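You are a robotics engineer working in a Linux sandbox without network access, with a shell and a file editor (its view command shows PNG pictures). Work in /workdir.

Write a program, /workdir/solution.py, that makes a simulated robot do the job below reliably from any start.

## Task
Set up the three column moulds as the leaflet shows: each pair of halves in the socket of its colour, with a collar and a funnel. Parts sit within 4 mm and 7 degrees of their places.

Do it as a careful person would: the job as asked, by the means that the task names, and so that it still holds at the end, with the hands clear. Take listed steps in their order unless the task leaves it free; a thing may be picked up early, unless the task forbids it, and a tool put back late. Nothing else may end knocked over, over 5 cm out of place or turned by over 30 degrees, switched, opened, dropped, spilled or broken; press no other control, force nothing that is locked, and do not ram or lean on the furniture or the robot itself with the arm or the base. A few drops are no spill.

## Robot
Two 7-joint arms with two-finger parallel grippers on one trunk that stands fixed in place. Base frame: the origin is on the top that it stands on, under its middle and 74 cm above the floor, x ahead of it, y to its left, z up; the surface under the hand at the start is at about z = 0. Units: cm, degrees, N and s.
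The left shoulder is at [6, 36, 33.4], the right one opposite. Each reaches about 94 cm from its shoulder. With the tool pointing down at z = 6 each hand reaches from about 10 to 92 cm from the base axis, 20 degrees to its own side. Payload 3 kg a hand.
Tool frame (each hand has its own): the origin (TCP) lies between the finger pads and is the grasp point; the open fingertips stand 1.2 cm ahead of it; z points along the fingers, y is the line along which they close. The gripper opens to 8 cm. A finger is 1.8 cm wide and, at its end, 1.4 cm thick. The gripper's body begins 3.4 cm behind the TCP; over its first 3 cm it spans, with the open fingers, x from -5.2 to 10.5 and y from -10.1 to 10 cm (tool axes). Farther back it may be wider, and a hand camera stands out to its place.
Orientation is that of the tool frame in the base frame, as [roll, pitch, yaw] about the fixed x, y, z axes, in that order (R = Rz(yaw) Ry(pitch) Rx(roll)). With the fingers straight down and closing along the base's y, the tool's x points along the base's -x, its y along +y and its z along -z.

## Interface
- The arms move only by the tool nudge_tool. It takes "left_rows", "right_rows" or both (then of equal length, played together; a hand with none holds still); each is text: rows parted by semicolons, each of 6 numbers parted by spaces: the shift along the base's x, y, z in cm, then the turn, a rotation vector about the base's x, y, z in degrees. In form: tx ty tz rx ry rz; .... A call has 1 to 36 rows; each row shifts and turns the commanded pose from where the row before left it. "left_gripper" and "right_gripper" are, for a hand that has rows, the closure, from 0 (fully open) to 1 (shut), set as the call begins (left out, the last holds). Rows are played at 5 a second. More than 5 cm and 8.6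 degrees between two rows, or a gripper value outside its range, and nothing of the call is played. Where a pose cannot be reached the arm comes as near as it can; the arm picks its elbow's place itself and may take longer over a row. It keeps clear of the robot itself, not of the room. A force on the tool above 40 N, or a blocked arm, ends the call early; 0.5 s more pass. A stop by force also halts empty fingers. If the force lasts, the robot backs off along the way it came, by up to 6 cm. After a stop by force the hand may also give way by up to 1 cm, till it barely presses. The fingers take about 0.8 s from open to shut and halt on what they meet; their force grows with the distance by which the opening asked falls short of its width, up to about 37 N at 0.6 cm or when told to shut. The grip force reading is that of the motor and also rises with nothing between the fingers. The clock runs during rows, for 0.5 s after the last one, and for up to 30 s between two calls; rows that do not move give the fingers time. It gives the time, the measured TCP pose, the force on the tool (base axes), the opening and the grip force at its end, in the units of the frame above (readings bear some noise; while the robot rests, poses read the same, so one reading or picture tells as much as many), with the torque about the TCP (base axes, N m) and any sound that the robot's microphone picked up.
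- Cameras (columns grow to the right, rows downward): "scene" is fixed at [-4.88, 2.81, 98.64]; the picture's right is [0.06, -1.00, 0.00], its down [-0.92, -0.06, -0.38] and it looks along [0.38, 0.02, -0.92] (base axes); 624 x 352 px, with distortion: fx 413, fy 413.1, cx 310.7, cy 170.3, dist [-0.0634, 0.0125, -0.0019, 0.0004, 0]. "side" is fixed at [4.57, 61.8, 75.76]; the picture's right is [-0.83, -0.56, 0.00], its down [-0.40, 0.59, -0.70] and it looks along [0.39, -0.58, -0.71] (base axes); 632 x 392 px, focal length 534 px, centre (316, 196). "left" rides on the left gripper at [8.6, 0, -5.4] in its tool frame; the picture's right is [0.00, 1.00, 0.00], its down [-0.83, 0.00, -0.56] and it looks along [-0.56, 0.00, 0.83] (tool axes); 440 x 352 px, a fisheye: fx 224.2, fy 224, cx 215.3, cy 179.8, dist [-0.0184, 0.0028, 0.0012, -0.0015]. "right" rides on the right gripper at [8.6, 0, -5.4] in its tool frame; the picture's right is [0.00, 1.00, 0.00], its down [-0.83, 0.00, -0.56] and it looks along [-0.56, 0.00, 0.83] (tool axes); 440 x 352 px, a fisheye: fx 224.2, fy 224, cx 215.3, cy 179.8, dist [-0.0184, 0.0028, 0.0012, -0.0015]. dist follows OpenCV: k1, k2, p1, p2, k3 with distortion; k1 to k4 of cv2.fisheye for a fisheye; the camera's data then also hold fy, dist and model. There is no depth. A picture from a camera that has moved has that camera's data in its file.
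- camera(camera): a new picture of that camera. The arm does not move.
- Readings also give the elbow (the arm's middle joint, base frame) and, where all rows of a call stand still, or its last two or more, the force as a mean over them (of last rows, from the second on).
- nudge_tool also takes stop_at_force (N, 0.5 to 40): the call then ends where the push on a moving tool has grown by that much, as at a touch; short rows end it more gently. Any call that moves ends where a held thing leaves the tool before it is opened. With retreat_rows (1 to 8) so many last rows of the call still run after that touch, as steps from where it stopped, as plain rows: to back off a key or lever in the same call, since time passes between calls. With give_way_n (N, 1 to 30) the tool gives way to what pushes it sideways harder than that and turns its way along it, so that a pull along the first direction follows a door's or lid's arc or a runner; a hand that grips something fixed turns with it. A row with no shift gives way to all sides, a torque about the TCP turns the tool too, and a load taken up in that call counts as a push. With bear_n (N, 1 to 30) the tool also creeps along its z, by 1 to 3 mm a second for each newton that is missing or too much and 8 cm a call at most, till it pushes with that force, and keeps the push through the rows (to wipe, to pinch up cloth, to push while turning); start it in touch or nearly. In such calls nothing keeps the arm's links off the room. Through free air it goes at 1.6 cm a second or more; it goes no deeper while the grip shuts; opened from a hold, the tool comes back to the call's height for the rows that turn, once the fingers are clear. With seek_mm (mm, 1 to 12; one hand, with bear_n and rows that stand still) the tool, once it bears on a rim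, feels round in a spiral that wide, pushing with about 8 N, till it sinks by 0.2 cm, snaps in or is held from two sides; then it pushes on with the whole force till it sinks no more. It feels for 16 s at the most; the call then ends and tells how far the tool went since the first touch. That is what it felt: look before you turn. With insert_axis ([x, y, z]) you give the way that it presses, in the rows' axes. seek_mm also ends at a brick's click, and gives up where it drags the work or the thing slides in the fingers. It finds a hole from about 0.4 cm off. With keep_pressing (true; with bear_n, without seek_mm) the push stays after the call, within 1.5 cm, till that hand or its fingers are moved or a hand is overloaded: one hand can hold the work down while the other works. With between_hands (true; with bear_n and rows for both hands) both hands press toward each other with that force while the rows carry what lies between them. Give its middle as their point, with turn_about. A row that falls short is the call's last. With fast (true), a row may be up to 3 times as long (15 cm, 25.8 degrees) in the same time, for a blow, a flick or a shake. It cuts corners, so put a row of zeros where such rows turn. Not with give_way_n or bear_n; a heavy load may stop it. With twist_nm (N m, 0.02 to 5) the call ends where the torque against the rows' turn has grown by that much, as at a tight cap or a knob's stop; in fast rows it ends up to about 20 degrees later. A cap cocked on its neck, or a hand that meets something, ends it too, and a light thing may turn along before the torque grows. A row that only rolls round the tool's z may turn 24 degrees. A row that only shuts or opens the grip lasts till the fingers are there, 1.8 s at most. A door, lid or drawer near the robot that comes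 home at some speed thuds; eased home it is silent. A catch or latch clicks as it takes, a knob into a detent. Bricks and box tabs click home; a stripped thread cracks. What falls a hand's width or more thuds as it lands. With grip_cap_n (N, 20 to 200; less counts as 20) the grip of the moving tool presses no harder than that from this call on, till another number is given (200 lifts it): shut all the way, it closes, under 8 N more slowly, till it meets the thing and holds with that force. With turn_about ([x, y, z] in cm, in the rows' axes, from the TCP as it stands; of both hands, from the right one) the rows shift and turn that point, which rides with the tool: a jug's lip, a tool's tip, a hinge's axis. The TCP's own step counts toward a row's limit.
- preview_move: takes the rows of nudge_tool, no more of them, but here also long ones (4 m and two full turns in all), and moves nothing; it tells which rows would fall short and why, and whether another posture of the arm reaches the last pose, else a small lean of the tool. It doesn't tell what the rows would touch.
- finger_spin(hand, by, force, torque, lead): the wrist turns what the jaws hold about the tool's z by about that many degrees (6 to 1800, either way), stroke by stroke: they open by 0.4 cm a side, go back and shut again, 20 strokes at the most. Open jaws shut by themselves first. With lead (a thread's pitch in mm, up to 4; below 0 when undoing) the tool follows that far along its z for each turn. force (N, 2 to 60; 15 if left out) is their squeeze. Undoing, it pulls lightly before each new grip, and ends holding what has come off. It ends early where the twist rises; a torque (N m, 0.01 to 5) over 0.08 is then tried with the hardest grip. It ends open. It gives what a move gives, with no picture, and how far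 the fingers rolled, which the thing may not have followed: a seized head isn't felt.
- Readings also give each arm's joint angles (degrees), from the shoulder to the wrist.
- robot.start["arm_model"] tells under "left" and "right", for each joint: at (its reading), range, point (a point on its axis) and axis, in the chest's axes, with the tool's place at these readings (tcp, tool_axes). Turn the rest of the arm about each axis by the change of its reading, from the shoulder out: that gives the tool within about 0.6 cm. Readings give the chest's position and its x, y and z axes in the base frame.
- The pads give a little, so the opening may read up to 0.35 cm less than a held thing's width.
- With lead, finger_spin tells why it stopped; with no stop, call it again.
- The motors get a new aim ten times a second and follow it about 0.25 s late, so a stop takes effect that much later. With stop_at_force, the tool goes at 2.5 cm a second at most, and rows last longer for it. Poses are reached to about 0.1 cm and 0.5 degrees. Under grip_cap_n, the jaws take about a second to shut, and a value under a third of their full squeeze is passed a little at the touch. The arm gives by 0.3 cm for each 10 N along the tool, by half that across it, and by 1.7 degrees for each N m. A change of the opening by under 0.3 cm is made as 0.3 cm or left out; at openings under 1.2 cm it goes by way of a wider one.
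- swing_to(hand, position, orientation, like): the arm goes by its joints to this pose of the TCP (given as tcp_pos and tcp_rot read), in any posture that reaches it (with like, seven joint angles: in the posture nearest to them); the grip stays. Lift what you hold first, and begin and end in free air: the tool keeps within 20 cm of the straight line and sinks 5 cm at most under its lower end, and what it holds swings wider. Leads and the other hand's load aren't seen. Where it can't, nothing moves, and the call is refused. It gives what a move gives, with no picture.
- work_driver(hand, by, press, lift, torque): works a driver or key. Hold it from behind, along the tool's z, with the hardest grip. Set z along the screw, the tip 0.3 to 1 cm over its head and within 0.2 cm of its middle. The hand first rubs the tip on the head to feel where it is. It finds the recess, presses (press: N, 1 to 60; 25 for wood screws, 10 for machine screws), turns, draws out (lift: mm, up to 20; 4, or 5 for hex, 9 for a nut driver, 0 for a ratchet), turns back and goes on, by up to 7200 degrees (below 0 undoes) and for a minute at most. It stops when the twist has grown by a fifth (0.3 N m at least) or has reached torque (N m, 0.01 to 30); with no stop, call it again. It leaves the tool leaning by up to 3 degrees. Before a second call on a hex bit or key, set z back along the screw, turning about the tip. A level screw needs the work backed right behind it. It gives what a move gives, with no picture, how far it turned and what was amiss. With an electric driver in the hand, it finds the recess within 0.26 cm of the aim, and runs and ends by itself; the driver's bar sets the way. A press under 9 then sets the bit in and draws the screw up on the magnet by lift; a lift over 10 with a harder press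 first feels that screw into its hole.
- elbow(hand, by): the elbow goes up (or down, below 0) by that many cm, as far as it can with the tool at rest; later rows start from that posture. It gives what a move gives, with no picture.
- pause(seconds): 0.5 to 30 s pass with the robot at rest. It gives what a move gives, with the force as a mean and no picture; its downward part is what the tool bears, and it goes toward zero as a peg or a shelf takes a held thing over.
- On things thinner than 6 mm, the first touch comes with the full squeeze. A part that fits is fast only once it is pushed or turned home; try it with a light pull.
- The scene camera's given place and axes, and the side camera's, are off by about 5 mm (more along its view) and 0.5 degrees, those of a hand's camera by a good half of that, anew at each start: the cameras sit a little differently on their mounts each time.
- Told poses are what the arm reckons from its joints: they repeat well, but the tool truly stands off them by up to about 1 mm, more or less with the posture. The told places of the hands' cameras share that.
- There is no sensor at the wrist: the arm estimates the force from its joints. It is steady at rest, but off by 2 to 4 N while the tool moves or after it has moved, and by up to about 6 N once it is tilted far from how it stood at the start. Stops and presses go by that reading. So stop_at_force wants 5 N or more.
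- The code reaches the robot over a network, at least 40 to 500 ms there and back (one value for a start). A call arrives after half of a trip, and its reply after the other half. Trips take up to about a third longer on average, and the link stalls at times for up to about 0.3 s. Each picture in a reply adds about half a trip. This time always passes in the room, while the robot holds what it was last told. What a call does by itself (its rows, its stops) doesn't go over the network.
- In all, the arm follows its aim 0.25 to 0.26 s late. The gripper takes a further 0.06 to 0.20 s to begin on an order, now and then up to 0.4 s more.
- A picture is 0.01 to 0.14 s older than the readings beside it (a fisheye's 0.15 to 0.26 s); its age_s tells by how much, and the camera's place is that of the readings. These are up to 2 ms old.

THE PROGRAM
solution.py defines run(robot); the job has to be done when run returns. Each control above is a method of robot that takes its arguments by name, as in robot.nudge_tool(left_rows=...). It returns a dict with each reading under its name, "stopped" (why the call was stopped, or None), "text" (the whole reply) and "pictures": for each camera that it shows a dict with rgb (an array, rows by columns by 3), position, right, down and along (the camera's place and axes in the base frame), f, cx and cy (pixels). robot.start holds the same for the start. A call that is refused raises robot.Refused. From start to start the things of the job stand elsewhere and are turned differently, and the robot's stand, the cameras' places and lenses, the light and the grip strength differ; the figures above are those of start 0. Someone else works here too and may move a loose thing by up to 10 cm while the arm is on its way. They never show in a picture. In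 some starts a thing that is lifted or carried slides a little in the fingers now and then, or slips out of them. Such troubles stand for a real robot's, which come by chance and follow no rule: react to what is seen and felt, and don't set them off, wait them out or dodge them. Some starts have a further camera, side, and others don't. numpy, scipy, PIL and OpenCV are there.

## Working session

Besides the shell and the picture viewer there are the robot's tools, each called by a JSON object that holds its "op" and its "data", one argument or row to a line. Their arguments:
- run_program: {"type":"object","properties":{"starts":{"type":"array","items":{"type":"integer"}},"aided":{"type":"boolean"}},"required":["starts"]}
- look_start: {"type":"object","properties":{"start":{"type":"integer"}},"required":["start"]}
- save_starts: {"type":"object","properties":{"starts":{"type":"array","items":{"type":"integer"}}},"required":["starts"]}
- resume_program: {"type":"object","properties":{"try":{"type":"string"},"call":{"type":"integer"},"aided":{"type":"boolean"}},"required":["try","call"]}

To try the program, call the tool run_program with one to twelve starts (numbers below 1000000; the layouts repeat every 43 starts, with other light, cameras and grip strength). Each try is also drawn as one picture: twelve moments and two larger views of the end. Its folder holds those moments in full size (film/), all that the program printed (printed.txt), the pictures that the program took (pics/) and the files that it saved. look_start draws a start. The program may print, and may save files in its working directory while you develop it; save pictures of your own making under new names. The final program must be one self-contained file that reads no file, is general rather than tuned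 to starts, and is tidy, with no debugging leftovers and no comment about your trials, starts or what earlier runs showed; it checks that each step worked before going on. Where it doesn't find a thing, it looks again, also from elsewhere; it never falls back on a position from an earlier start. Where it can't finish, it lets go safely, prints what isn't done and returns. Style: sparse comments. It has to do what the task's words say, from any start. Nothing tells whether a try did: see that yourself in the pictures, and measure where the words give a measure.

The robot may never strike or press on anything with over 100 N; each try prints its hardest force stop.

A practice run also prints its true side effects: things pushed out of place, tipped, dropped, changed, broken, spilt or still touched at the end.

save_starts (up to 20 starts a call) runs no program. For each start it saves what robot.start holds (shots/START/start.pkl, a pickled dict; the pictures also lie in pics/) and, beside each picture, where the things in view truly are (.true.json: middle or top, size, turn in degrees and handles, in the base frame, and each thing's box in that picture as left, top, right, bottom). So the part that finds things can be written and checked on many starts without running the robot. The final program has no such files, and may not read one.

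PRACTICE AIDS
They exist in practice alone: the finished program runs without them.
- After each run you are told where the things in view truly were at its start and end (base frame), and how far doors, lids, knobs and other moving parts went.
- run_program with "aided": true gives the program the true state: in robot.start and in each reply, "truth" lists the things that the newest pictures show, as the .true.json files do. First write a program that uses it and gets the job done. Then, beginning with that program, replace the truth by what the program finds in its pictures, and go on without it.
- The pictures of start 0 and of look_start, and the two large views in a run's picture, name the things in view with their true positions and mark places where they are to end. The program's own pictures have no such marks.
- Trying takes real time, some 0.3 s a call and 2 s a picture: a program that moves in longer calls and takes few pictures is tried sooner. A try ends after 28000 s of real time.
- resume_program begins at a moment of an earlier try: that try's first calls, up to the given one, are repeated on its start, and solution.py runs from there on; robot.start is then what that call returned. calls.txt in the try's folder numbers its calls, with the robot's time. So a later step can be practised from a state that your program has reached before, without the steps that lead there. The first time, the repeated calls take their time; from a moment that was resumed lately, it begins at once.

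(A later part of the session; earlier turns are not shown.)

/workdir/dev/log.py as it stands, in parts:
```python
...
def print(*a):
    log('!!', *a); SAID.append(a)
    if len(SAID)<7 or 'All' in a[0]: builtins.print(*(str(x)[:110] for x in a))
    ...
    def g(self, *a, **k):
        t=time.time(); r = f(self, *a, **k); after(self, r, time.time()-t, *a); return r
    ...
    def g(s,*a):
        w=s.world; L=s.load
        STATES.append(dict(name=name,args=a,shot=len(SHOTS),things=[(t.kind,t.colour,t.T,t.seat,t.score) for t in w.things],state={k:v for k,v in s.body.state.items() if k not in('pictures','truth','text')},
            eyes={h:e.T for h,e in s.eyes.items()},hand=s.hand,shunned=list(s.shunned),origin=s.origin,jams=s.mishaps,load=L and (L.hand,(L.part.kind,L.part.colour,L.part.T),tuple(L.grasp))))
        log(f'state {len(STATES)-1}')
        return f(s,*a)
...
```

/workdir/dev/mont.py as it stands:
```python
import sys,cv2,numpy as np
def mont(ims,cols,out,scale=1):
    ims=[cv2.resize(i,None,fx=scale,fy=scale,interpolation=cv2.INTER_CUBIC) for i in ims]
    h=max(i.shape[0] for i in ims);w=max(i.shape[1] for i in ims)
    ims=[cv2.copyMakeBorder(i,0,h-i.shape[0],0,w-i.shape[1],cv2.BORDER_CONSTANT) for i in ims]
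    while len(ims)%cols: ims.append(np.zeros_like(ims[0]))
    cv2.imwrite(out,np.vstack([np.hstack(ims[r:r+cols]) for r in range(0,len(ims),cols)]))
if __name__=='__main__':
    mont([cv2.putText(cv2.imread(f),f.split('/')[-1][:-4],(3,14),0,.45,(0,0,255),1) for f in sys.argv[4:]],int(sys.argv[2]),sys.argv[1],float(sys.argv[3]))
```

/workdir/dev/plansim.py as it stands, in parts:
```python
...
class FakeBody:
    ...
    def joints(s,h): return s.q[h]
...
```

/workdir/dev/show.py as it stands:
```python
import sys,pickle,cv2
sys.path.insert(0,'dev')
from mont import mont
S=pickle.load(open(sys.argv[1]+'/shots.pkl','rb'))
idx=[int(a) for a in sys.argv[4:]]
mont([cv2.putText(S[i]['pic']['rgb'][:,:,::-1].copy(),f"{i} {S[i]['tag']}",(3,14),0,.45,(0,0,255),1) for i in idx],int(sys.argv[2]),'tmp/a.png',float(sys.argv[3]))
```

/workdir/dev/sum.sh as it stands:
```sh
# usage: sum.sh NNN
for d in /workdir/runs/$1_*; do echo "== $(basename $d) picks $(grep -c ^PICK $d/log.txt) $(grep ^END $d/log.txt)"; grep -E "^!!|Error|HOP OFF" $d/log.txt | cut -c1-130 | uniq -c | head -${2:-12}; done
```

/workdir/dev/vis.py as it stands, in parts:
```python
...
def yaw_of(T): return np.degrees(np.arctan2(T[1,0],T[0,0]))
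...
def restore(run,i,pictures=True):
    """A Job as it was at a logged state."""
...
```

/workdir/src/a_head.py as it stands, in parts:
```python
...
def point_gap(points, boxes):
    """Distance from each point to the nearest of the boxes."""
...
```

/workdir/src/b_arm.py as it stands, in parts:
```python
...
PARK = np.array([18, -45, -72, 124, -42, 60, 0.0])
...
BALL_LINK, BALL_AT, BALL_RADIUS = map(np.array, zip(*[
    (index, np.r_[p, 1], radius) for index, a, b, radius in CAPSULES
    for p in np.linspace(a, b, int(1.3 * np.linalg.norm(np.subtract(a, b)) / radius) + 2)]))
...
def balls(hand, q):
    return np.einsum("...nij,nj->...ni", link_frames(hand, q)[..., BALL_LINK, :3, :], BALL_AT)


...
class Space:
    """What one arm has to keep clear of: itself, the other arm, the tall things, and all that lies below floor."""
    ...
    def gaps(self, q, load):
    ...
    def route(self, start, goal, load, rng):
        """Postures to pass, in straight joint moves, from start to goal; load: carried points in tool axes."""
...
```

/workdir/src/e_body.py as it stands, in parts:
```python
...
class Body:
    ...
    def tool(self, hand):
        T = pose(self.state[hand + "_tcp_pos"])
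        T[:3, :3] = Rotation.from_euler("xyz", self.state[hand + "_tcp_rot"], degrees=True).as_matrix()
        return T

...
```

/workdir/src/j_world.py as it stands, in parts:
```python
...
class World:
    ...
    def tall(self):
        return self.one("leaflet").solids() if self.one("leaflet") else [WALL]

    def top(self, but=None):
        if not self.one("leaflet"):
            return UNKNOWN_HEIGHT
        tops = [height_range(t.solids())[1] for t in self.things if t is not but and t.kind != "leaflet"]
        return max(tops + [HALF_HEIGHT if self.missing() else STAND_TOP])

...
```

{"op": "run_program", "data": {
  "starts": [184,148,155,161,163,144],
  "aided": true
}}

```text
start 184: the program ran to its end; ended at 824 s after 531 calls; force stops 1, the hardest at 40 N; side effects: none; picture: runs/023_start184/film.png
truly, at the start (base frame, cm): column stand middle [27.9, -1.8, 1.7], turned -5.0 degrees; green column half middle [21.9, 31.1, 6.3], turned -90.0 degrees; green column half middle [27.5, 23.9, 6.3], turned -90.0 degrees; column collar middle [21.6, -20.2, 2.4], turned -98.0 degrees; pouring funnel middle [18.8, -35.0, 1.8], turned -179.0 degrees; yellow column half middle [21.9, 23.9, 6.3], turned 90.0 degrees; yellow column half middle [21.9, 18.9, 5.5], turned 5.0 degrees; column collar middle [28.2, -21.0, 2.4], turned -98.0 degrees; pouring funnel middle [27.2, -28.4, 2.6], turned 82.0 degrees; purple column half middle [27.5, 31.1, 6.3], turned 90.0 degrees; purple column half middle [33.1, 23.9, 6.3], turned 90.0 degrees; column collar middle [38.8, -19.7, 1.8], turned -79.0 degrees; pouring funnel middle [33.7, -29.3, 2.6], turned 82.0 degrees; masking tape middle [61.5, -44.0, 1.3], turned 90.0 degrees; column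 mould leaflet middle [53.7, 3.3, 13.3], turned -89.0 degrees; funnel holder middle [27.7, -24.6, 0.8], turned -98.0 degrees
truly, at the end (base frame, cm): column stand middle [27.9, -1.8, 1.7], turned -5.0 degrees; green column half middle [19.5, -0.1, 6.7], turned -5.0 degrees; green column half middle [19.4, -1.9, 6.7], turned 175.0 degrees; column collar middle [28.0, -1.8, 11.2], turned 175.0 degrees; pouring funnel middle [36.4, -2.5, 13.2], turned -167.0 degrees; yellow column half middle [28.0, -0.9, 6.7], turned -5.0 degrees; yellow column half middle [27.9, -2.7, 6.7], turned 175.0 degrees; column collar middle [19.4, -1.0, 11.2], turned 175.0 degrees; pouring funnel middle [27.9, -1.8, 13.2], turned 82.0 degrees; purple column half middle [36.5, -1.6, 6.7], turned -5.0 degrees; purple column half middle [36.3, -3.4, 6.7], turned 175.0 degrees; column collar middle [36.4, -2.5, 11.2], turned 175.0 degrees; pouring funnel middle [19.5, -1.1, 13.2], turned 78.0 degrees
All three moulds are set up.

start 148: the program ran to its end; ended at 980 s after 541 calls; force stops 0; side effects: none; picture: runs/023_start148/film.png
truly, at the start (base frame, cm): column stand middle [25.6, -1.2, 1.7], turned -29.0 degrees; green column half middle [21.9, 31.1, 6.3], turned -90.0 degrees; green column half middle [27.5, 23.9, 6.3], turned -90.0 degrees; column collar middle [21.9, -19.9, 2.4], turned -90.0 degrees; pouring funnel middle [22.1, -34.0, 1.7], turned -177.0 degrees; yellow column half middle [37.2, 26.3, 5.5], turned 86.0 degrees; yellow column half middle [33.1, 31.1, 6.3], turned -90.0 degrees; column collar middle [28.5, -19.9, 2.4], turned -90.0 degrees; pouring funnel middle [28.5, -27.3, 2.6], turned 90.0 degrees; purple column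 half middle [27.5, 31.1, 6.3], turned 90.0 degrees; purple column half middle [33.1, 23.9, 6.3], turned 90.0 degrees; column collar middle [35.1, -19.9, 2.4], turned -90.0 degrees; pouring funnel middle [35.1, -27.3, 2.6], turned 90.0 degrees; column mould leaflet middle [53.3, 2.9, 13.3], turned -89.0 degrees; ball of twine middle [63.0, 49.0, 3.5], turned 120.0 degrees; shell holder middle [27.5, 27.5, 1.4], turned -90.0 degrees
truly, at the end (base frame, cm): column stand middle [25.6, -1.2, 1.7], turned -29.0 degrees; green column half middle [18.6, 3.7, 6.7], turned -29.0 degrees; green column half middle [17.8, 2.1, 6.7], turned 151.0 degrees; column collar middle [18.2, 2.9, 11.2], turned -28.0 degrees; pouring funnel middle [33.1, -5.4, 13.2], turned 151.0 degrees; yellow column half middle [25.1, -2.1, 6.7], turned 151.0 degrees; yellow column half middle [26.0, -0.5, 6.7], turned -28.0 degrees; column collar middle [25.5, -1.3, 11.2], turned 152.0 degrees; pouring funnel middle [18.2, 2.8, 13.2], turned 94.0 degrees; purple column half middle [32.6, -6.2, 6.7], turned 151.0 degrees; purple column half middle [33.5, -4.6, 6.7], turned -29.0 degrees; column collar middle [33.1, -5.4, 11.2], turned 151.0 degrees; pouring funnel middle [25.6, -1.3, 13.2], turned 94.0 degrees
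Setback: the fingers did not get round the funnel
All three moulds are set up.

start 155: the program ran to its end; ended at 1147 s after 634 calls; force stops 1, the hardest at 43 N; side effects: none; picture: runs/023_start155/film.png
truly, at the start (base frame, cm): column stand middle [26.7, 8.3, 1.7], turned -92.0 degrees; green column half middle [26.9, 36.1, 6.3], turned -90.0 degrees; green column half middle [32.5, 28.9, 6.3], turned -90.0 degrees; column collar middle [25.9, -12.1, 2.4], turned -146.0 degrees; pouring funnel middle [23.5, -30.2, 1.8], turned -44.0 degrees; yellow column half middle [26.9, 28.9, 6.3], turned 90.0 degrees; yellow column half middle [38.1, 36.1, 6.3], turned -90.0 degrees; column collar middle [33.5, -14.9, 2.4], turned -90.0 degrees; pouring funnel middle [33.5, -22.3, 2.6], turned 90.0 degrees; purple column half middle [32.5, 36.1, 6.3], turned 90.0 degrees; purple column half middle [38.1, 28.9, 6.3], turned 90.0 degrees; column collar middle [40.1, -14.9, 2.4], turned -90.0 degrees; pouring funnel middle [40.1, -22.3, 2.6], turned 90.0 degrees; column mould leaflet middle [56.3, 11.2, 13.3], turned -89.0 degrees; ball of twine middle [68.0, 54.0, 3.5], turned 120.0 degrees; shell holder middle [32.5, 32.5, 1.4], turned -90.0 degrees
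truly, at the end (base frame, cm): column stand middle [26.7, 8.3, 1.7], turned -92.0 degrees; green column half middle [27.9, 16.7, 6.7], turned -92.0 degrees; green column half middle [26.1, 16.8, 6.7], turned 88.0 degrees; column collar middle [26.4, -0.3, 11.2], turned -92.0 degrees; pouring funnel middle [26.7, 8.3, 13.2], turned 64.0 degrees; yellow column half middle [25.8, 8.3, 6.7], turned 88.0 degrees; yellow column half middle [27.6, 8.3, 6.7], turned -92.0 degrees; column collar middle [26.7, 8.2, 11.2], turned -92.0 degrees; pouring funnel middle [27.1, 16.7, 13.2], turned 92.0 degrees; purple column half middle [27.3, -0.2, 6.7], turned -92.0 degrees; purple column half middle [25.5, -0.2, 6.7], turned 88.0 degrees; column collar middle [27.1, 16.7, 11.2], turned -92.0 degrees; pouring funnel middle [26.4, -0.3, 13.2], turned 89.0 degrees
Setback: no funnel is to be seen for the purple column
All three moulds are set up.

start 161: the program ran to its end; ended at 1062 s after 598 calls; force stops 0; side effects: none; picture: runs/023_start161/film.png
truly, at the start (base frame, cm): column stand middle [21.7, -0.9, 1.7], turned -3.0 degrees; green column half middle [21.9, 36.1, 6.3], turned -90.0 degrees; green column half middle [27.5, 28.9, 6.3], turned -90.0 degrees; column collar middle [21.9, -14.9, 2.4], turned -90.0 degrees; pouring funnel middle [19.3, -29.9, 1.8], turned 160.0 degrees; yellow column half middle [21.9, 28.9, 6.3], turned 90.0 degrees; yellow column half middle [33.1, 36.1, 6.3], turned -90.0 degrees; column collar middle [28.5, -14.9, 2.4], turned -90.0 degrees; pouring funnel middle [28.5, -22.3, 2.6], turned 90.0 degrees; purple column half middle [27.5, 36.1, 6.3], turned 90.0 degrees; purple column half middle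 [33.1, 28.9, 6.3], turned 90.0 degrees; column collar middle [35.1, -14.9, 2.4], turned -90.0 degrees; pouring funnel middle [35.1, -22.3, 2.6], turned 90.0 degrees; column mould leaflet middle [53.1, 1.1, 13.3], turned -89.0 degrees; ball of twine middle [63.0, 54.0, 3.5], turned 120.0 degrees; pen pot middle [62.5, 65.0, 4.9], turned 90.0 degrees
truly, at the end (base frame, cm): column stand middle [21.7, -0.9, 1.7], turned -3.0 degrees; green column half middle [13.2, 0.5, 6.7], turned -3.0 degrees; green column half middle [13.1, -1.3, 6.7], turned 177.0 degrees; column collar middle [21.7, -0.8, 11.2], turned -4.0 degrees; pouring funnel middle [30.2, -1.4, 13.2], turned 121.0 degrees; yellow column half middle [21.6, -1.8, 6.7], turned 177.0 degrees; yellow column half middle [21.8, 0.0, 6.7], turned -3.0 degrees; column collar middle [30.1, -1.4, 11.2], turned 177.0 degrees; pouring funnel middle [21.7, -1.0, 13.2], turned 100.0 degrees; purple column half middle [30.2, -0.5, 6.7], turned -4.0 degrees; purple column half middle [30.1, -2.3, 6.7], turned 176.0 degrees; column collar middle [13.2, -0.3, 11.2], turned -3.0 degrees; pouring funnel middle [13.1, -0.5, 13.2], turned 90.0 degrees; pink face cloth middle [31.0, 59.4, 1.8], its own corners [[28.5, 61.0, 0.3], [18.4, 58.6, 0.5], [22.4, 56.9, 2.3], [38.0, 51.6, 0.3]], 36% lying open
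Setback: the yellow socket is not as it was
Setback: the yellow socket is not as it was
All three moulds are set up.

start 163: the program ran to its end; ended at 1387 s after 753 calls; force stops 0; side effects: none; picture: runs/023_start163/film.png
truly, at the start (base frame, cm): column stand middle [28.7, 15.9, 1.7], turned -166.0 degrees; green column half middle [26.9, 41.1, 6.3], turned -90.0 degrees; green column half middle [32.5, 33.9, 6.3], turned -90.0 degrees; column collar middle [26.9, -9.9, 2.4], turned -90.0 degrees; pouring funnel middle [26.9, -17.3, 2.6], turned 90.0 degrees; yellow column half middle [26.9, 33.9, 6.3], turned 90.0 degrees; yellow column half middle [38.1, 41.1, 6.3], turned -90.0 degrees; column collar middle [33.5, -9.9, 2.4], turned -90.0 degrees; pouring funnel middle [33.5, -17.3, 2.6], turned 90.0 degrees; purple column half middle [32.5, 41.1, 6.3], turned 90.0 degrees; purple column half middle [38.1, 33.9, 6.3], turned 90.0 degrees; column collar middle [40.1, -9.9, 2.4], turned -90.0 degrees; pouring funnel middle [41.9, -25.1, 1.8], turned 35.0 degrees; column mould leaflet middle [57.1, 15.4, 13.3], turned -97.0 degrees; pink face cloth middle [36.0, 64.4, 1.8], its own corners [[33.5, 66.0, 0.3], [23.4, 63.6, 0.5], [27.4, 61.9, 2.3], [43.0, 56.6, 0.3]], 36% lying open; shell holder middle [32.5, 37.5, 1.4], turned -90.0 degrees
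truly, at the end (base frame, cm): column stand middle [28.7, 15.9, 1.7], turned -166.0 degrees; green column half middle [26.9, 41.1, 6.3], turned -90.0 degrees; green column half middle [32.5, 33.9, 6.3], turned -90.0 degrees; column collar middle [26.9, -9.9, 2.4], turned -90.0 degrees; pouring funnel middle [26.9, -17.3, 2.6], turned 90.0 degrees; yellow column half middle [26.9, 33.9, 6.3], turned 90.0 degrees; yellow column half middle [38.1, 41.1, 6.3], turned -90.0 degrees; column collar middle [33.5, -9.9, 2.4], turned -90.0 degrees; pouring funnel middle [33.5, -17.3, 2.6], turned 90.0 degrees; purple column half middle [32.5, 41.1, 6.3], turned 90.0 degrees; purple column half middle [38.1, 33.9, 6.3], turned 90.0 degrees; column collar middle [40.1, -9.9, 2.4], turned -90.0 degrees; pouring funnel middle [41.9, -25.1, 1.8], turned 35.0 degrees; pink face cloth middle [36.0, 64.4, 1.8], its own corners [[33.5, 66.0, 0.3], [23.4, 63.6, 0.5], [27.4, 61.9, 2.3], [43.0, 56.6, 0.3]], 36% lying open
Setback: no clear way for the right arm
Setback: no clear way for the right arm
Setback: no clear way for the left arm
Setback: no clear way for the right arm
Setback: no clear way for the right arm
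Setback: no clear way for the right arm

start 144: the program ran to its end; ended at 1041 s after 604 calls; force stops 0; side effects: none; picture: runs/023_start144/film.png
truly, at the start (base frame, cm): column stand middle [29.2, 11.9, 1.7], turned -70.0 degrees; green column half middle [21.9, 41.1, 6.3], turned -90.0 degrees; green column half middle [27.5, 33.9, 6.3], turned -90.0 degrees; column collar middle [17.5, -11.8, 1.9], turned -90.0 degrees; pouring funnel middle [20.8, -25.2, 1.8], turned -31.0 degrees; yellow column half middle [21.9, 33.9, 6.3], turned 90.0 degrees; yellow column half middle [33.1, 41.1, 6.3], turned -90.0 degrees; column collar middle [28.5, -9.9, 2.4], turned -90.0 degrees; pouring funnel middle [28.5, -17.3, 2.6], turned 90.0 degrees; purple column half middle [27.5, 41.1, 6.3], turned 90.0 degrees; purple column half middle [33.1, 33.9, 6.3], turned 90.0 degrees; column collar middle [34.8, -8.2, 2.4], turned 94.0 degrees; pouring funnel middle [35.1, -17.3, 2.6], turned 90.0 degrees; column mould leaflet middle [53.5, 6.2, 13.3], turned -85.0 degrees; funnel holder middle [28.5, -13.5, 0.8], turned -90.0 degrees; shell holder middle [27.5, 37.5, 1.4], turned -90.0 degrees
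truly, at the end (base frame, cm): column stand middle [29.2, 11.9, 1.7], turned -70.0 degrees; green column half middle [25.5, 19.6, 6.7], turned 110.0 degrees; green column half middle [27.2, 20.2, 6.7], turned -70.0 degrees; column collar middle [26.3, 19.9, 11.2], turned -70.0 degrees; pouring funnel middle [32.1, 3.9, 13.2], turned 56.0 degrees; yellow column half middle [28.3, 11.6, 6.7], turned 110.0 degrees; yellow column half middle [30.0, 12.2, 6.7], turned -70.0 degrees; column collar middle [32.0, 3.8, 11.2], turned -70.0 degrees; pouring funnel middle [29.2, 11.9, 13.2], turned 82.0 degrees; purple column half middle [31.2, 3.6, 6.7], turned 110.0 degrees; purple column half middle [32.9, 4.2, 6.7], turned -70.0 degrees; column collar middle [29.2, 11.9, 11.2], turned 110.0 degrees; pouring funnel middle [26.3, 19.8, 13.2], turned 85.0 degrees; pink face cloth middle [31.0, 64.4, 1.8], its own corners [[28.5, 66.0, 0.3], [18.4, 63.6, 0.5], [22.4, 61.9, 2.3], [38.0, 56.6, 0.3]], 36% lying open
Setback: the fingers did not get round the collar
Setback: the left hand did not get there: stopped in row 4 (left hand): the held thing left the tool; the comm
All three moulds are set up.
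```

```bash
cd /workdir; sh dev/sum.sh 023 8; grep -vE "follow|^      " runs/023_start163/log.txt | cut -c1-180 | head -42
```

```text
== 023_start144 picks 15 END real 1252
      1   HOP OFF [ 36.1  -1.4  10.2 119.6 -50.5  32.6 -78.7] [ 13.82  -1.76  32.27 119.77 -49.3   32.13 -79.58]
      1 !! Setback: the fingers did not get round the collar
      1 !! Setback: the left hand did not get there: stopped in row 4 (left hand): the held thing left the tool; the commanded pose is now
      1   HOP OFF [ 76.6  -0.5 -12.2 133.9  -0.1  46.7   4.5] [109.06  -0.83 -44.61 133.98  -0.8   46.62   5.  ]
      1 !! All three moulds are set up.
== 023_start148 picks 14 END real 1340
      1 !! Setback: the fingers did not get round the funnel
      1 !! All three moulds are set up.
== 023_start155 picks 14 END real 1367
      1 !! Setback: no funnel is to be seen for the purple column
      1   HOP OFF [  39.4   -0.8   22.3  134.1    0.6   46.6 -118.8] [  14.44   -1.09   47.32  134.16    1.1    46.58 -119.  ]
      1 !! All three moulds are set up.
== 023_start161 picks 16 END real 1325
      2 !! Setback: the yellow socket is not as it was
      1   HOP OFF [  40.    -1.    15.4  134.7   -0.6   66.5 -180.8] [  59.91   -0.96   -4.53  134.66   -0.99   66.61 -180.59]
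      1 !! All three moulds are set up.
== 023_start163 picks 0 END real 1044
      2 !! Setback: no clear way for the right arm
      1 !! Setback: no clear way for the left arm
     17 !! Setback: no clear way for the right arm
      1 !! Not done: the green column's halves
      1 !! Not done: the yellow column's halves
      1 !! Not done: the purple column's halves
      1 !! Not done: the green column's collar
      1 !! Not done: the yellow column's collar
== 023_start184 picks 13 END real 1046
      1 !! All three moulds are set up.
  shot 0 scan<first_look t17.6 left [30.53, -2.61, 31.97] gap 8.01
  shot 1 scan<first_look t22.6 left [30.51, 2.58, 31.98] gap 8.01
  shot 2 scan<first_look t27.9 left [34.98, 0.03, 31.95] gap 8.01
  shot 3 scan<first_look t31.8 left [32.97, -27.96, 31.97] gap 8.01
  shot 4 scan<first_look t37.1 left [28.49, -25.41, 31.96] gap 8.01
  shot 5 scan<first_look t48.9 left [28.49, -30.59, 32.02] gap 8.01
  shot 6 scan<first_look t60.3 left [27.99, 18.74, 17.21] gap 8.01
  shot 7 scan<first_look t67.9 left [29.43, 12.9, 17.23] gap 8.01
!! Setback: no clear way for the right arm
state 0
  shot 8 scan<first_look t85.7 left [30.46, 2.61, 32.0] gap 8.01
  shot 9 scan<first_look t90.9 left [35.02, -0.02, 32.0] gap 8.01
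  shot 10 scan<first_look t99.8 left [30.47, -2.57, 31.98] gap 8.01
  shot 11 scan<first_look t105.3 left [28.5, -25.39, 32.03] gap 8.01
  shot 12 scan<first_look t110.6 left [32.97, -27.99, 32.03] gap 8.01
  shot 13 scan<first_look t120.6 left [28.47, -30.54, 32.02] gap 8.01
  shot 14 scan<first_look t132.1 left [27.9, 18.83, 17.2] gap 8.01
  shot 15 scan<first_look t139.7 left [29.32, 13.05, 17.21] gap 8.01
!! Setback: no clear way for the right arm
state 1
  shot 16 scan<first_look t157.1 left [30.55, 2.64, 32.03] gap 8.01
  shot 17 scan<first_look t162.4 left [35.01, 0.04, 32.02] gap 8.01
  shot 18 scan<first_look t171.2 left [30.57, -2.61, 32.02] gap 8.01
  shot 19 scan<first_look t176.8 left [28.53, -25.42, 32.05] gap 8.01
  shot 20 scan<first_look t182.1 left [33.1, -27.93, 31.99] gap 8.01
!! Setback: no clear way for the left arm
state 2
  shot 21 scan<first_look t189.8 left [35.0, 0.0, 32.01] gap 8.01
  shot 22 scan<first_look t195.1 left [30.48, 2.57, 32.02] gap 8.01
  shot 23 scan<first_look t200.2 left [30.53, -2.61, 31.99] gap 8.01
  shot 24 scan<first_look t205.9 left [28.55, -25.46, 31.96] gap 8.01
  shot 25 scan<first_look t211.3 left [33.0, -28.02, 32.01] gap 8.01
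  shot 26 scan<first_look t219.9 left [28.49, -30.63, 32.01] gap 8.01
  shot 27 scan<first_look t230.7 left [28.01, 18.89, 17.22] gap 8.01
  shot 28 scan<first_look t238.3 left [29.42, 13.0, 17.17] gap 8.01
!! Setback: no clear way for the right arm
state 3
  shot 29 scan<first_look t255.3 left [30.49, 2.7, 31.99] gap 8.01
  shot 30 scan<first_look t260.6 left [35.01, 0.08, 32.02] gap 8.01
  shot 31 scan<first_look t270.1 left [30.5, -2.61, 32.0] gap 8.01
  shot 32 scan<first_look t275.7 left [28.53, -25.39, 31.99] gap 8.01
  shot 33 scan<first_look t281.0 left [33.01, -28.0, 32.0] gap 8.01
```

```bash
cd /workdir; for r in 184 155; do grep -nE "^  (feel|grip)" runs/023_start$r/log.txt | grep -E "^[0-9]+:  grip.*stopped|exceed|above|over|40 N" | cut -c1-220; grep -iv "nudge_tool$\|pause$\|camera$\|swing_to$" runs/023_start$r/calls.txt | head; done
```

```text
190:  grip 0 [21.82, 19.48, 10.46] F[-0.2, 0.8, 2.0] gap 3.96 margin 17 stopped in row 1 (right hand): the force on the tool passed  30.6
339:  grip 0 [32.82, 28.93, 11.39] F[-0.8, 0.0, -1.3] gap 3.98 margin 57 stopped in row 1 (right hand): the force on the tool passed  28.1
```

```bash
cd /workdir; sed -n 182,194p runs/023_start184/log.txt | cut -c1-190; echo; sed -n 331,343p runs/023_start155/log.txt | cut -c1-190; cat > tmp/t8.py <<'E'
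import sys; sys.path.insert(0,'dev')
from plansim import *
job,_,S=restore('023_start163',0,False)
q=job.body.joints('right'); print(q,job.body.tool('right')[:3,3],job.body.joints('left'),[(t.kind,t.T[:3,3],yaw_of(t.T)) for t in job.world.things],job.world.top())
space=Space('right',PARK,job.world.tall(),job.world.top())
print(space.gaps(np.array([q,PARK]),()))
B=balls('right',q); g=point_gap(B,job.world.tall())-BALL_RADIUS; print(B[g.argmin()],g.min(),BALL_LINK[g.argmin()])
print(space.gaps(np.linspace(q,PARK,12),()))
for _ in range(3): print(space.route(q,PARK,(),job.body.rng))
E
python tmp/t8.py
```

```text
state 6
PICK ('half', 'yellow') right yellow half [21.89 18.91  5.5 ] yaw 5.3 tilt 0.0 s0.67  w 4.0 at [0.   0.55 5.05] lean 0.0 0.0 2.2s
  grip 5.0 [21.81, 19.5, 25.48] F[2.8, -1.1, 0.4] gap 4.96 margin 11  0.0
  shot 43 pick_up<work t305.4 right [21.81, 19.5, 25.47] gap 4.96
    follow 1  yellow half [21.88 18.95  5.5 ] yaw 5.1 tilt 0.0 s0.77  ERR [-0.02  0.05 -0.  ] y0.1 true tilt 0
  shot 44 pick_up<work t308.4 right [21.8, 19.49, 13.18] gap 4.96
    follow 2  yellow half [21.93 18.66  5.41] yaw 5.4 tilt 2.5 s0.85  ERR [ 0.03 -0.24 -0.09] y0.4 true tilt 0
  feel [21.81, 19.47, 10.42] F[1.3, -0.5, 1.8] gap 4.96 margin 17  left [ 0.04 -0.05  0.01]
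  grip 0 [21.82, 19.48, 10.46] F[-0.2, 0.8, 2.0] gap 3.96 margin 17 stopped in row 1 (right hand): the force on the tool passed  30.6
  shot 45 look_at_load<g t316.3 right [21.82, 19.47, 25.43] gap 3.96
    held yellow half [21.9  18.66 20.28] yaw 5.7 tilt 0.7 s0.76  grasp [-0.05  0.84  5.15] ERR [-0.   -0.24 -0.22] y-0.3 true tilt 1
state 7
GOAL yellow [27.8  -2.71  6.68] tilt 0.0 lean 3.0 0.0s

state 2
PICK ('half', 'green') right green half [32.52 28.95  6.31] yaw -92.7 tilt 0.0 s0.66  w 4.0 at [0.   0.55 5.05] lean 0.0 0.0 1.8s
  grip 5.0 [33.11, 28.94, 25.43] F[0.0, 0.6, -1.3] gap 4.95 margin 53  0.1
  shot 48 pick_up<work t450.8 right [33.11, 28.94, 25.43] gap 4.95
    follow 1  green half [32.44 28.89  6.3 ] yaw -90.2 tilt 0.0 s0.58  ERR [-0.06 -0.01 -0.  ] y-0.2 true tilt 0
  shot 49 pick_up<work t454.3 right [32.95, 28.83, 14.02] gap 4.95
    follow 2  green half [32.43 28.9   6.3 ] yaw -89.5 tilt 0.0 s0.63  ERR [-0.07 -0.   -0.  ] y0.5 true tilt 0
  feel [32.87, 28.87, 11.34] F[0.4, 0.9, -1.3] gap 4.95 margin 57  left [0.11 0.03 0.01]
  grip 0 [32.82, 28.93, 11.39] F[-0.8, 0.0, -1.3] gap 3.98 margin 57 stopped in row 1 (right hand): the force on the tool passed  28.1
  shot 50 look_at_load<g t463.0 right [32.81, 28.84, 25.47] gap 3.98
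    held green half [32.24 28.81 20.21] yaw -89.5 tilt 1.1 s0.79  grasp [-0.01  0.67  5.24] ERR [-0.26  0.01 -0.19] y0.5 true tilt 1
state 3
GOAL green [26.05 16.77  6.7 ] tilt 0.0 lean 1.0 0.0s
[ 17.5 -43.9 -71.9 124.2 -41.1  59.2  -0.6] [ 29.18 -85.38  38.1 ] [ 17.6 -44.7 -71.9 124.2 -41.6  59.5  -0.1] [('stand', array([28.65, 15.96, -0.01]), np.float64(-166.1923065564253)), ('leaflet', array([ 28.02, -52.17,   0.  ]), np.float64(179.81401136568823))] 12.2
[[18.63 -5.7  49.8   9.  ]
 [18.63 -5.7  50.    9.  ]]
[  2.06 -64.64  59.71] -5.7 4
[[18.63 -5.7  49.8   9.  ]
 [18.63 -5.7  49.82  9.  ]
 [18.63 -5.7  49.84  9.  ]
 [18.63 -5.7  49.85  9.  ]
 [18.63 -5.7  49.87  9.  ]
 [18.63 -5.7  49.89  9.  ]
 [18.63 -5.7  49.91  9.  ]
 [18.63 -5.7  49.93  9.  ]
 [18.63 -5.7  49.95  9.  ]
 [18.63 -5.7  49.96  9.  ]
 [18.63 -5.7  49.98  9.  ]
 [18.63 -5.7  50.    9.  ]]
[array([ 18., -45., -72., 124., -42.,  60.,   0.])]
[array([ 18., -45., -72., 124., -42.,  60.,   0.])]
[array([ 18., -45., -72., 124., -42.,  60.,   0.])]
```

```bash
cd /workdir; awk '$2>453 && $2<462' runs/023_start155/calls.txt; cat > solution.py <<'E'
def run(robot):
    print(robot.start['right_tcp_pos'], robot.start['right_finger_gap'])
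    r = robot.nudge_tool(right_rows=";".join(["0 0 0 0 0 0"]*3), right_gripper=1.0)
    print(r['text'][:900])
E
python dev/show.py runs/023_start163 3 1.0 0 1 2 3 4 5
```

```text
195 453.1 s nudge_tool
196 454.3 s pause
197 454.4 s camera
198 455.6 s nudge_tool
199 457.7 s nudge_tool
200 458.8 s nudge_tool
201 460.1 s nudge_tool
202 461.8 s nudge_tool
```

View /workdir/tmp/a.png

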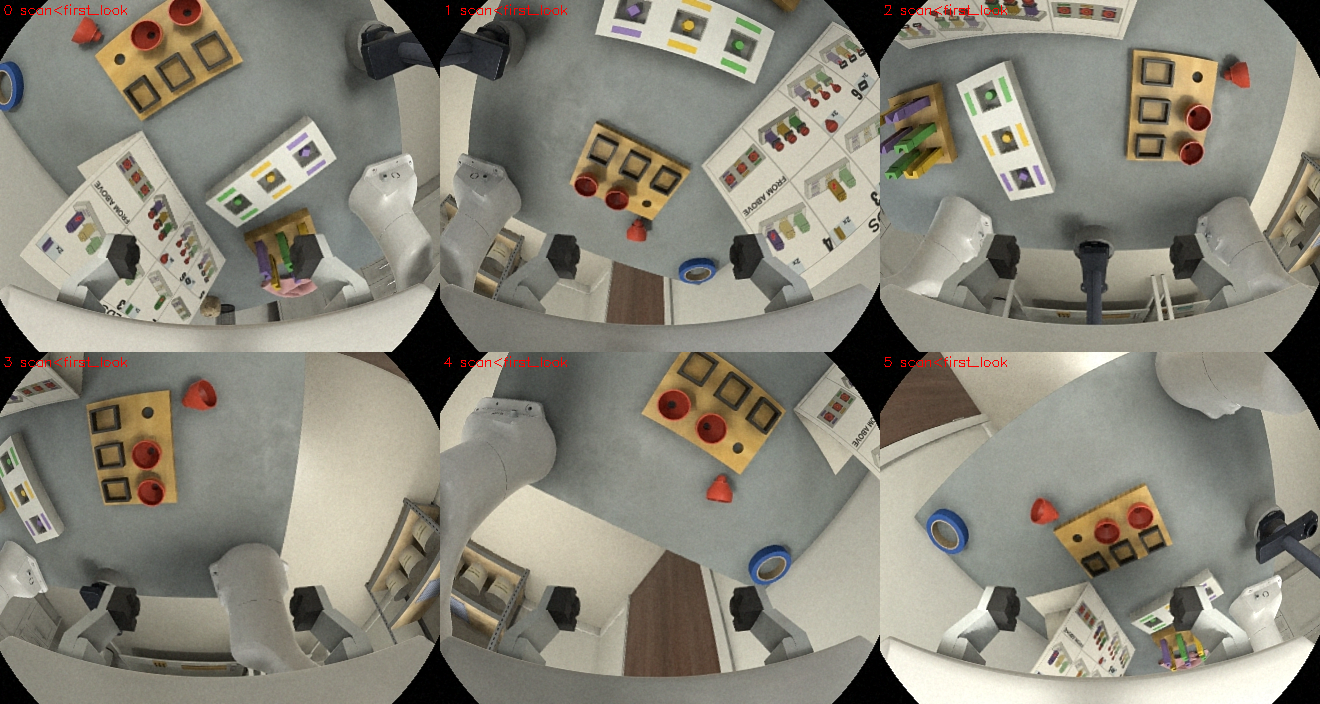

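{"op": "resume_program", "data": {
  "try": "023_start155",
  "call": 199,
  "aided": true
}}

```text
start 155: the program ran to its end; ended at 459 s after 1 calls; force stops 1, the hardest at 43 N; side effects: cm round1 is still touched; picture: runs/024_start155/film.png
truly, at the start (base frame, cm): column stand middle [26.7, 8.3, 1.7], turned -92.0 degrees; green column half middle [26.9, 36.1, 6.3], turned -90.0 degrees; green column half middle [32.5, 28.9, 6.3], turned -90.0 degrees; column collar middle [25.9, -12.1, 2.4], turned -146.0 degrees; pouring funnel middle [23.5, -30.2, 1.8], turned -44.0 degrees; yellow column half middle [26.9, 28.9, 6.3], turned 90.0 degrees; yellow column half middle [38.1, 36.1, 6.3], turned -90.0 degrees; column collar middle [33.5, -14.9, 2.4], turned -90.0 degrees; pouring funnel middle [33.5, -22.3, 2.6], turned 90.0 degrees; purple column half middle [32.5, 36.1, 6.3], turned 90.0 degrees; purple column half middle [38.1, 28.9, 6.3], turned 90.0 degrees; column collar middle [40.1, -14.9, 2.4], turned -90.0 degrees; pouring funnel middle [40.1, -22.3, 2.6], turned 90.0 degrees; column mould leaflet middle [56.3, 11.2, 13.3], turned -89.0 degrees; ball of twine middle [68.0, 54.0, 3.5], turned 120.0 degrees; shell holder middle [32.5, 32.5, 1.4], turned -90.0 degrees
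truly, at the end (base frame, cm): column stand middle [26.7, 8.3, 1.7], turned -92.0 degrees; green column half middle [27.9, 16.7, 6.7], turned -92.0 degrees; green column half middle [32.4, 28.9, 6.3], turned -90.0 degrees; column collar middle [25.9, -12.1, 2.4], turned -146.0 degrees; pouring funnel middle [23.5, -30.2, 1.8], turned -44.0 degrees; yellow column half middle [26.9, 28.9, 6.3], turned 90.0 degrees; yellow column half middle [38.1, 36.1, 6.3], turned -90.0 degrees; column collar middle [33.5, -14.9, 2.4], turned -90.0 degrees; pouring funnel middle [33.5, -22.3, 2.6], turned 90.0 degrees; purple column half middle [32.5, 36.1, 6.3], turned 90.0 degrees; purple column half middle [38.1, 28.9, 6.3], turned 90.0 degrees; column collar middle [40.1, -14.9, 2.4], turned -90.0 degrees; pouring funnel middle [40.1, -22.3, 2.6], turned 90.0 degrees; shell holder middle [32.5, 32.5, 1.4], turned -90.0 degrees; column mould leaflet middle [56.3, 11.2, 13.3], turned -89.0 degrees; pink face cloth middle [36.0, 59.4, 1.8], its own corners [[33.5, 61.0, 0.3], [23.4, 58.6, 0.5], [27.4, 56.9, 2.3], [43.0, 51.6, 0.3]], 36% lying open
[32.87, 28.87, 11.31] 4.95
time_s: 458.8
left_tcp_pos: [29.1, 85.45, 38.09]
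left_tcp_rot: [-178.6, 17.7, -143.5]
left_ft_force: [1.3, 0.3, 0.7]
left_mean force: [1.38, 0.37, 0.63]
left_moment: [0.08, 0.01, -0.07]
left_finger_gap: 8.0
left_grasp_force: 0.1
left_joint angles: [17.6, -44.2, -72.0, 124.1, -41.3, 59.3, -0.6]
left_elbow: [-10.9, 49.6, 57.79]
right_tcp_pos: [32.82, 28.93, 11.4]
right_tcp_rot: [-179.6, 0.1, 0.6]
right_ft_force: [-0.8, 0.0, -1.3]
right_mean force: [0.34, 0.21, 0.2]
right_moment: [0.13, 0.0, -0.16]
right_finger_gap: 3.98
right_grasp_force: 28.7
right_joint angles: [63.5, 41.9, 4.8, 90.0, -3.9, 48.0, -110.9]
right_elbow: [17.5, -11.3, 51.4]
right joints allow a turn about the tool's z of: [250.0, -120.0]
chest position: [0.0, 0.02, 33.39]
chest axes: [[1.0, 0.0, 0.0], [0.0, 1.0, 0.0], [0.0, 0.0, 1.0]]
head pan, tilt: [5.0, 63.9]
stops so far: 1, the hardest at 43 N
stopped in row 1 (right ha
```

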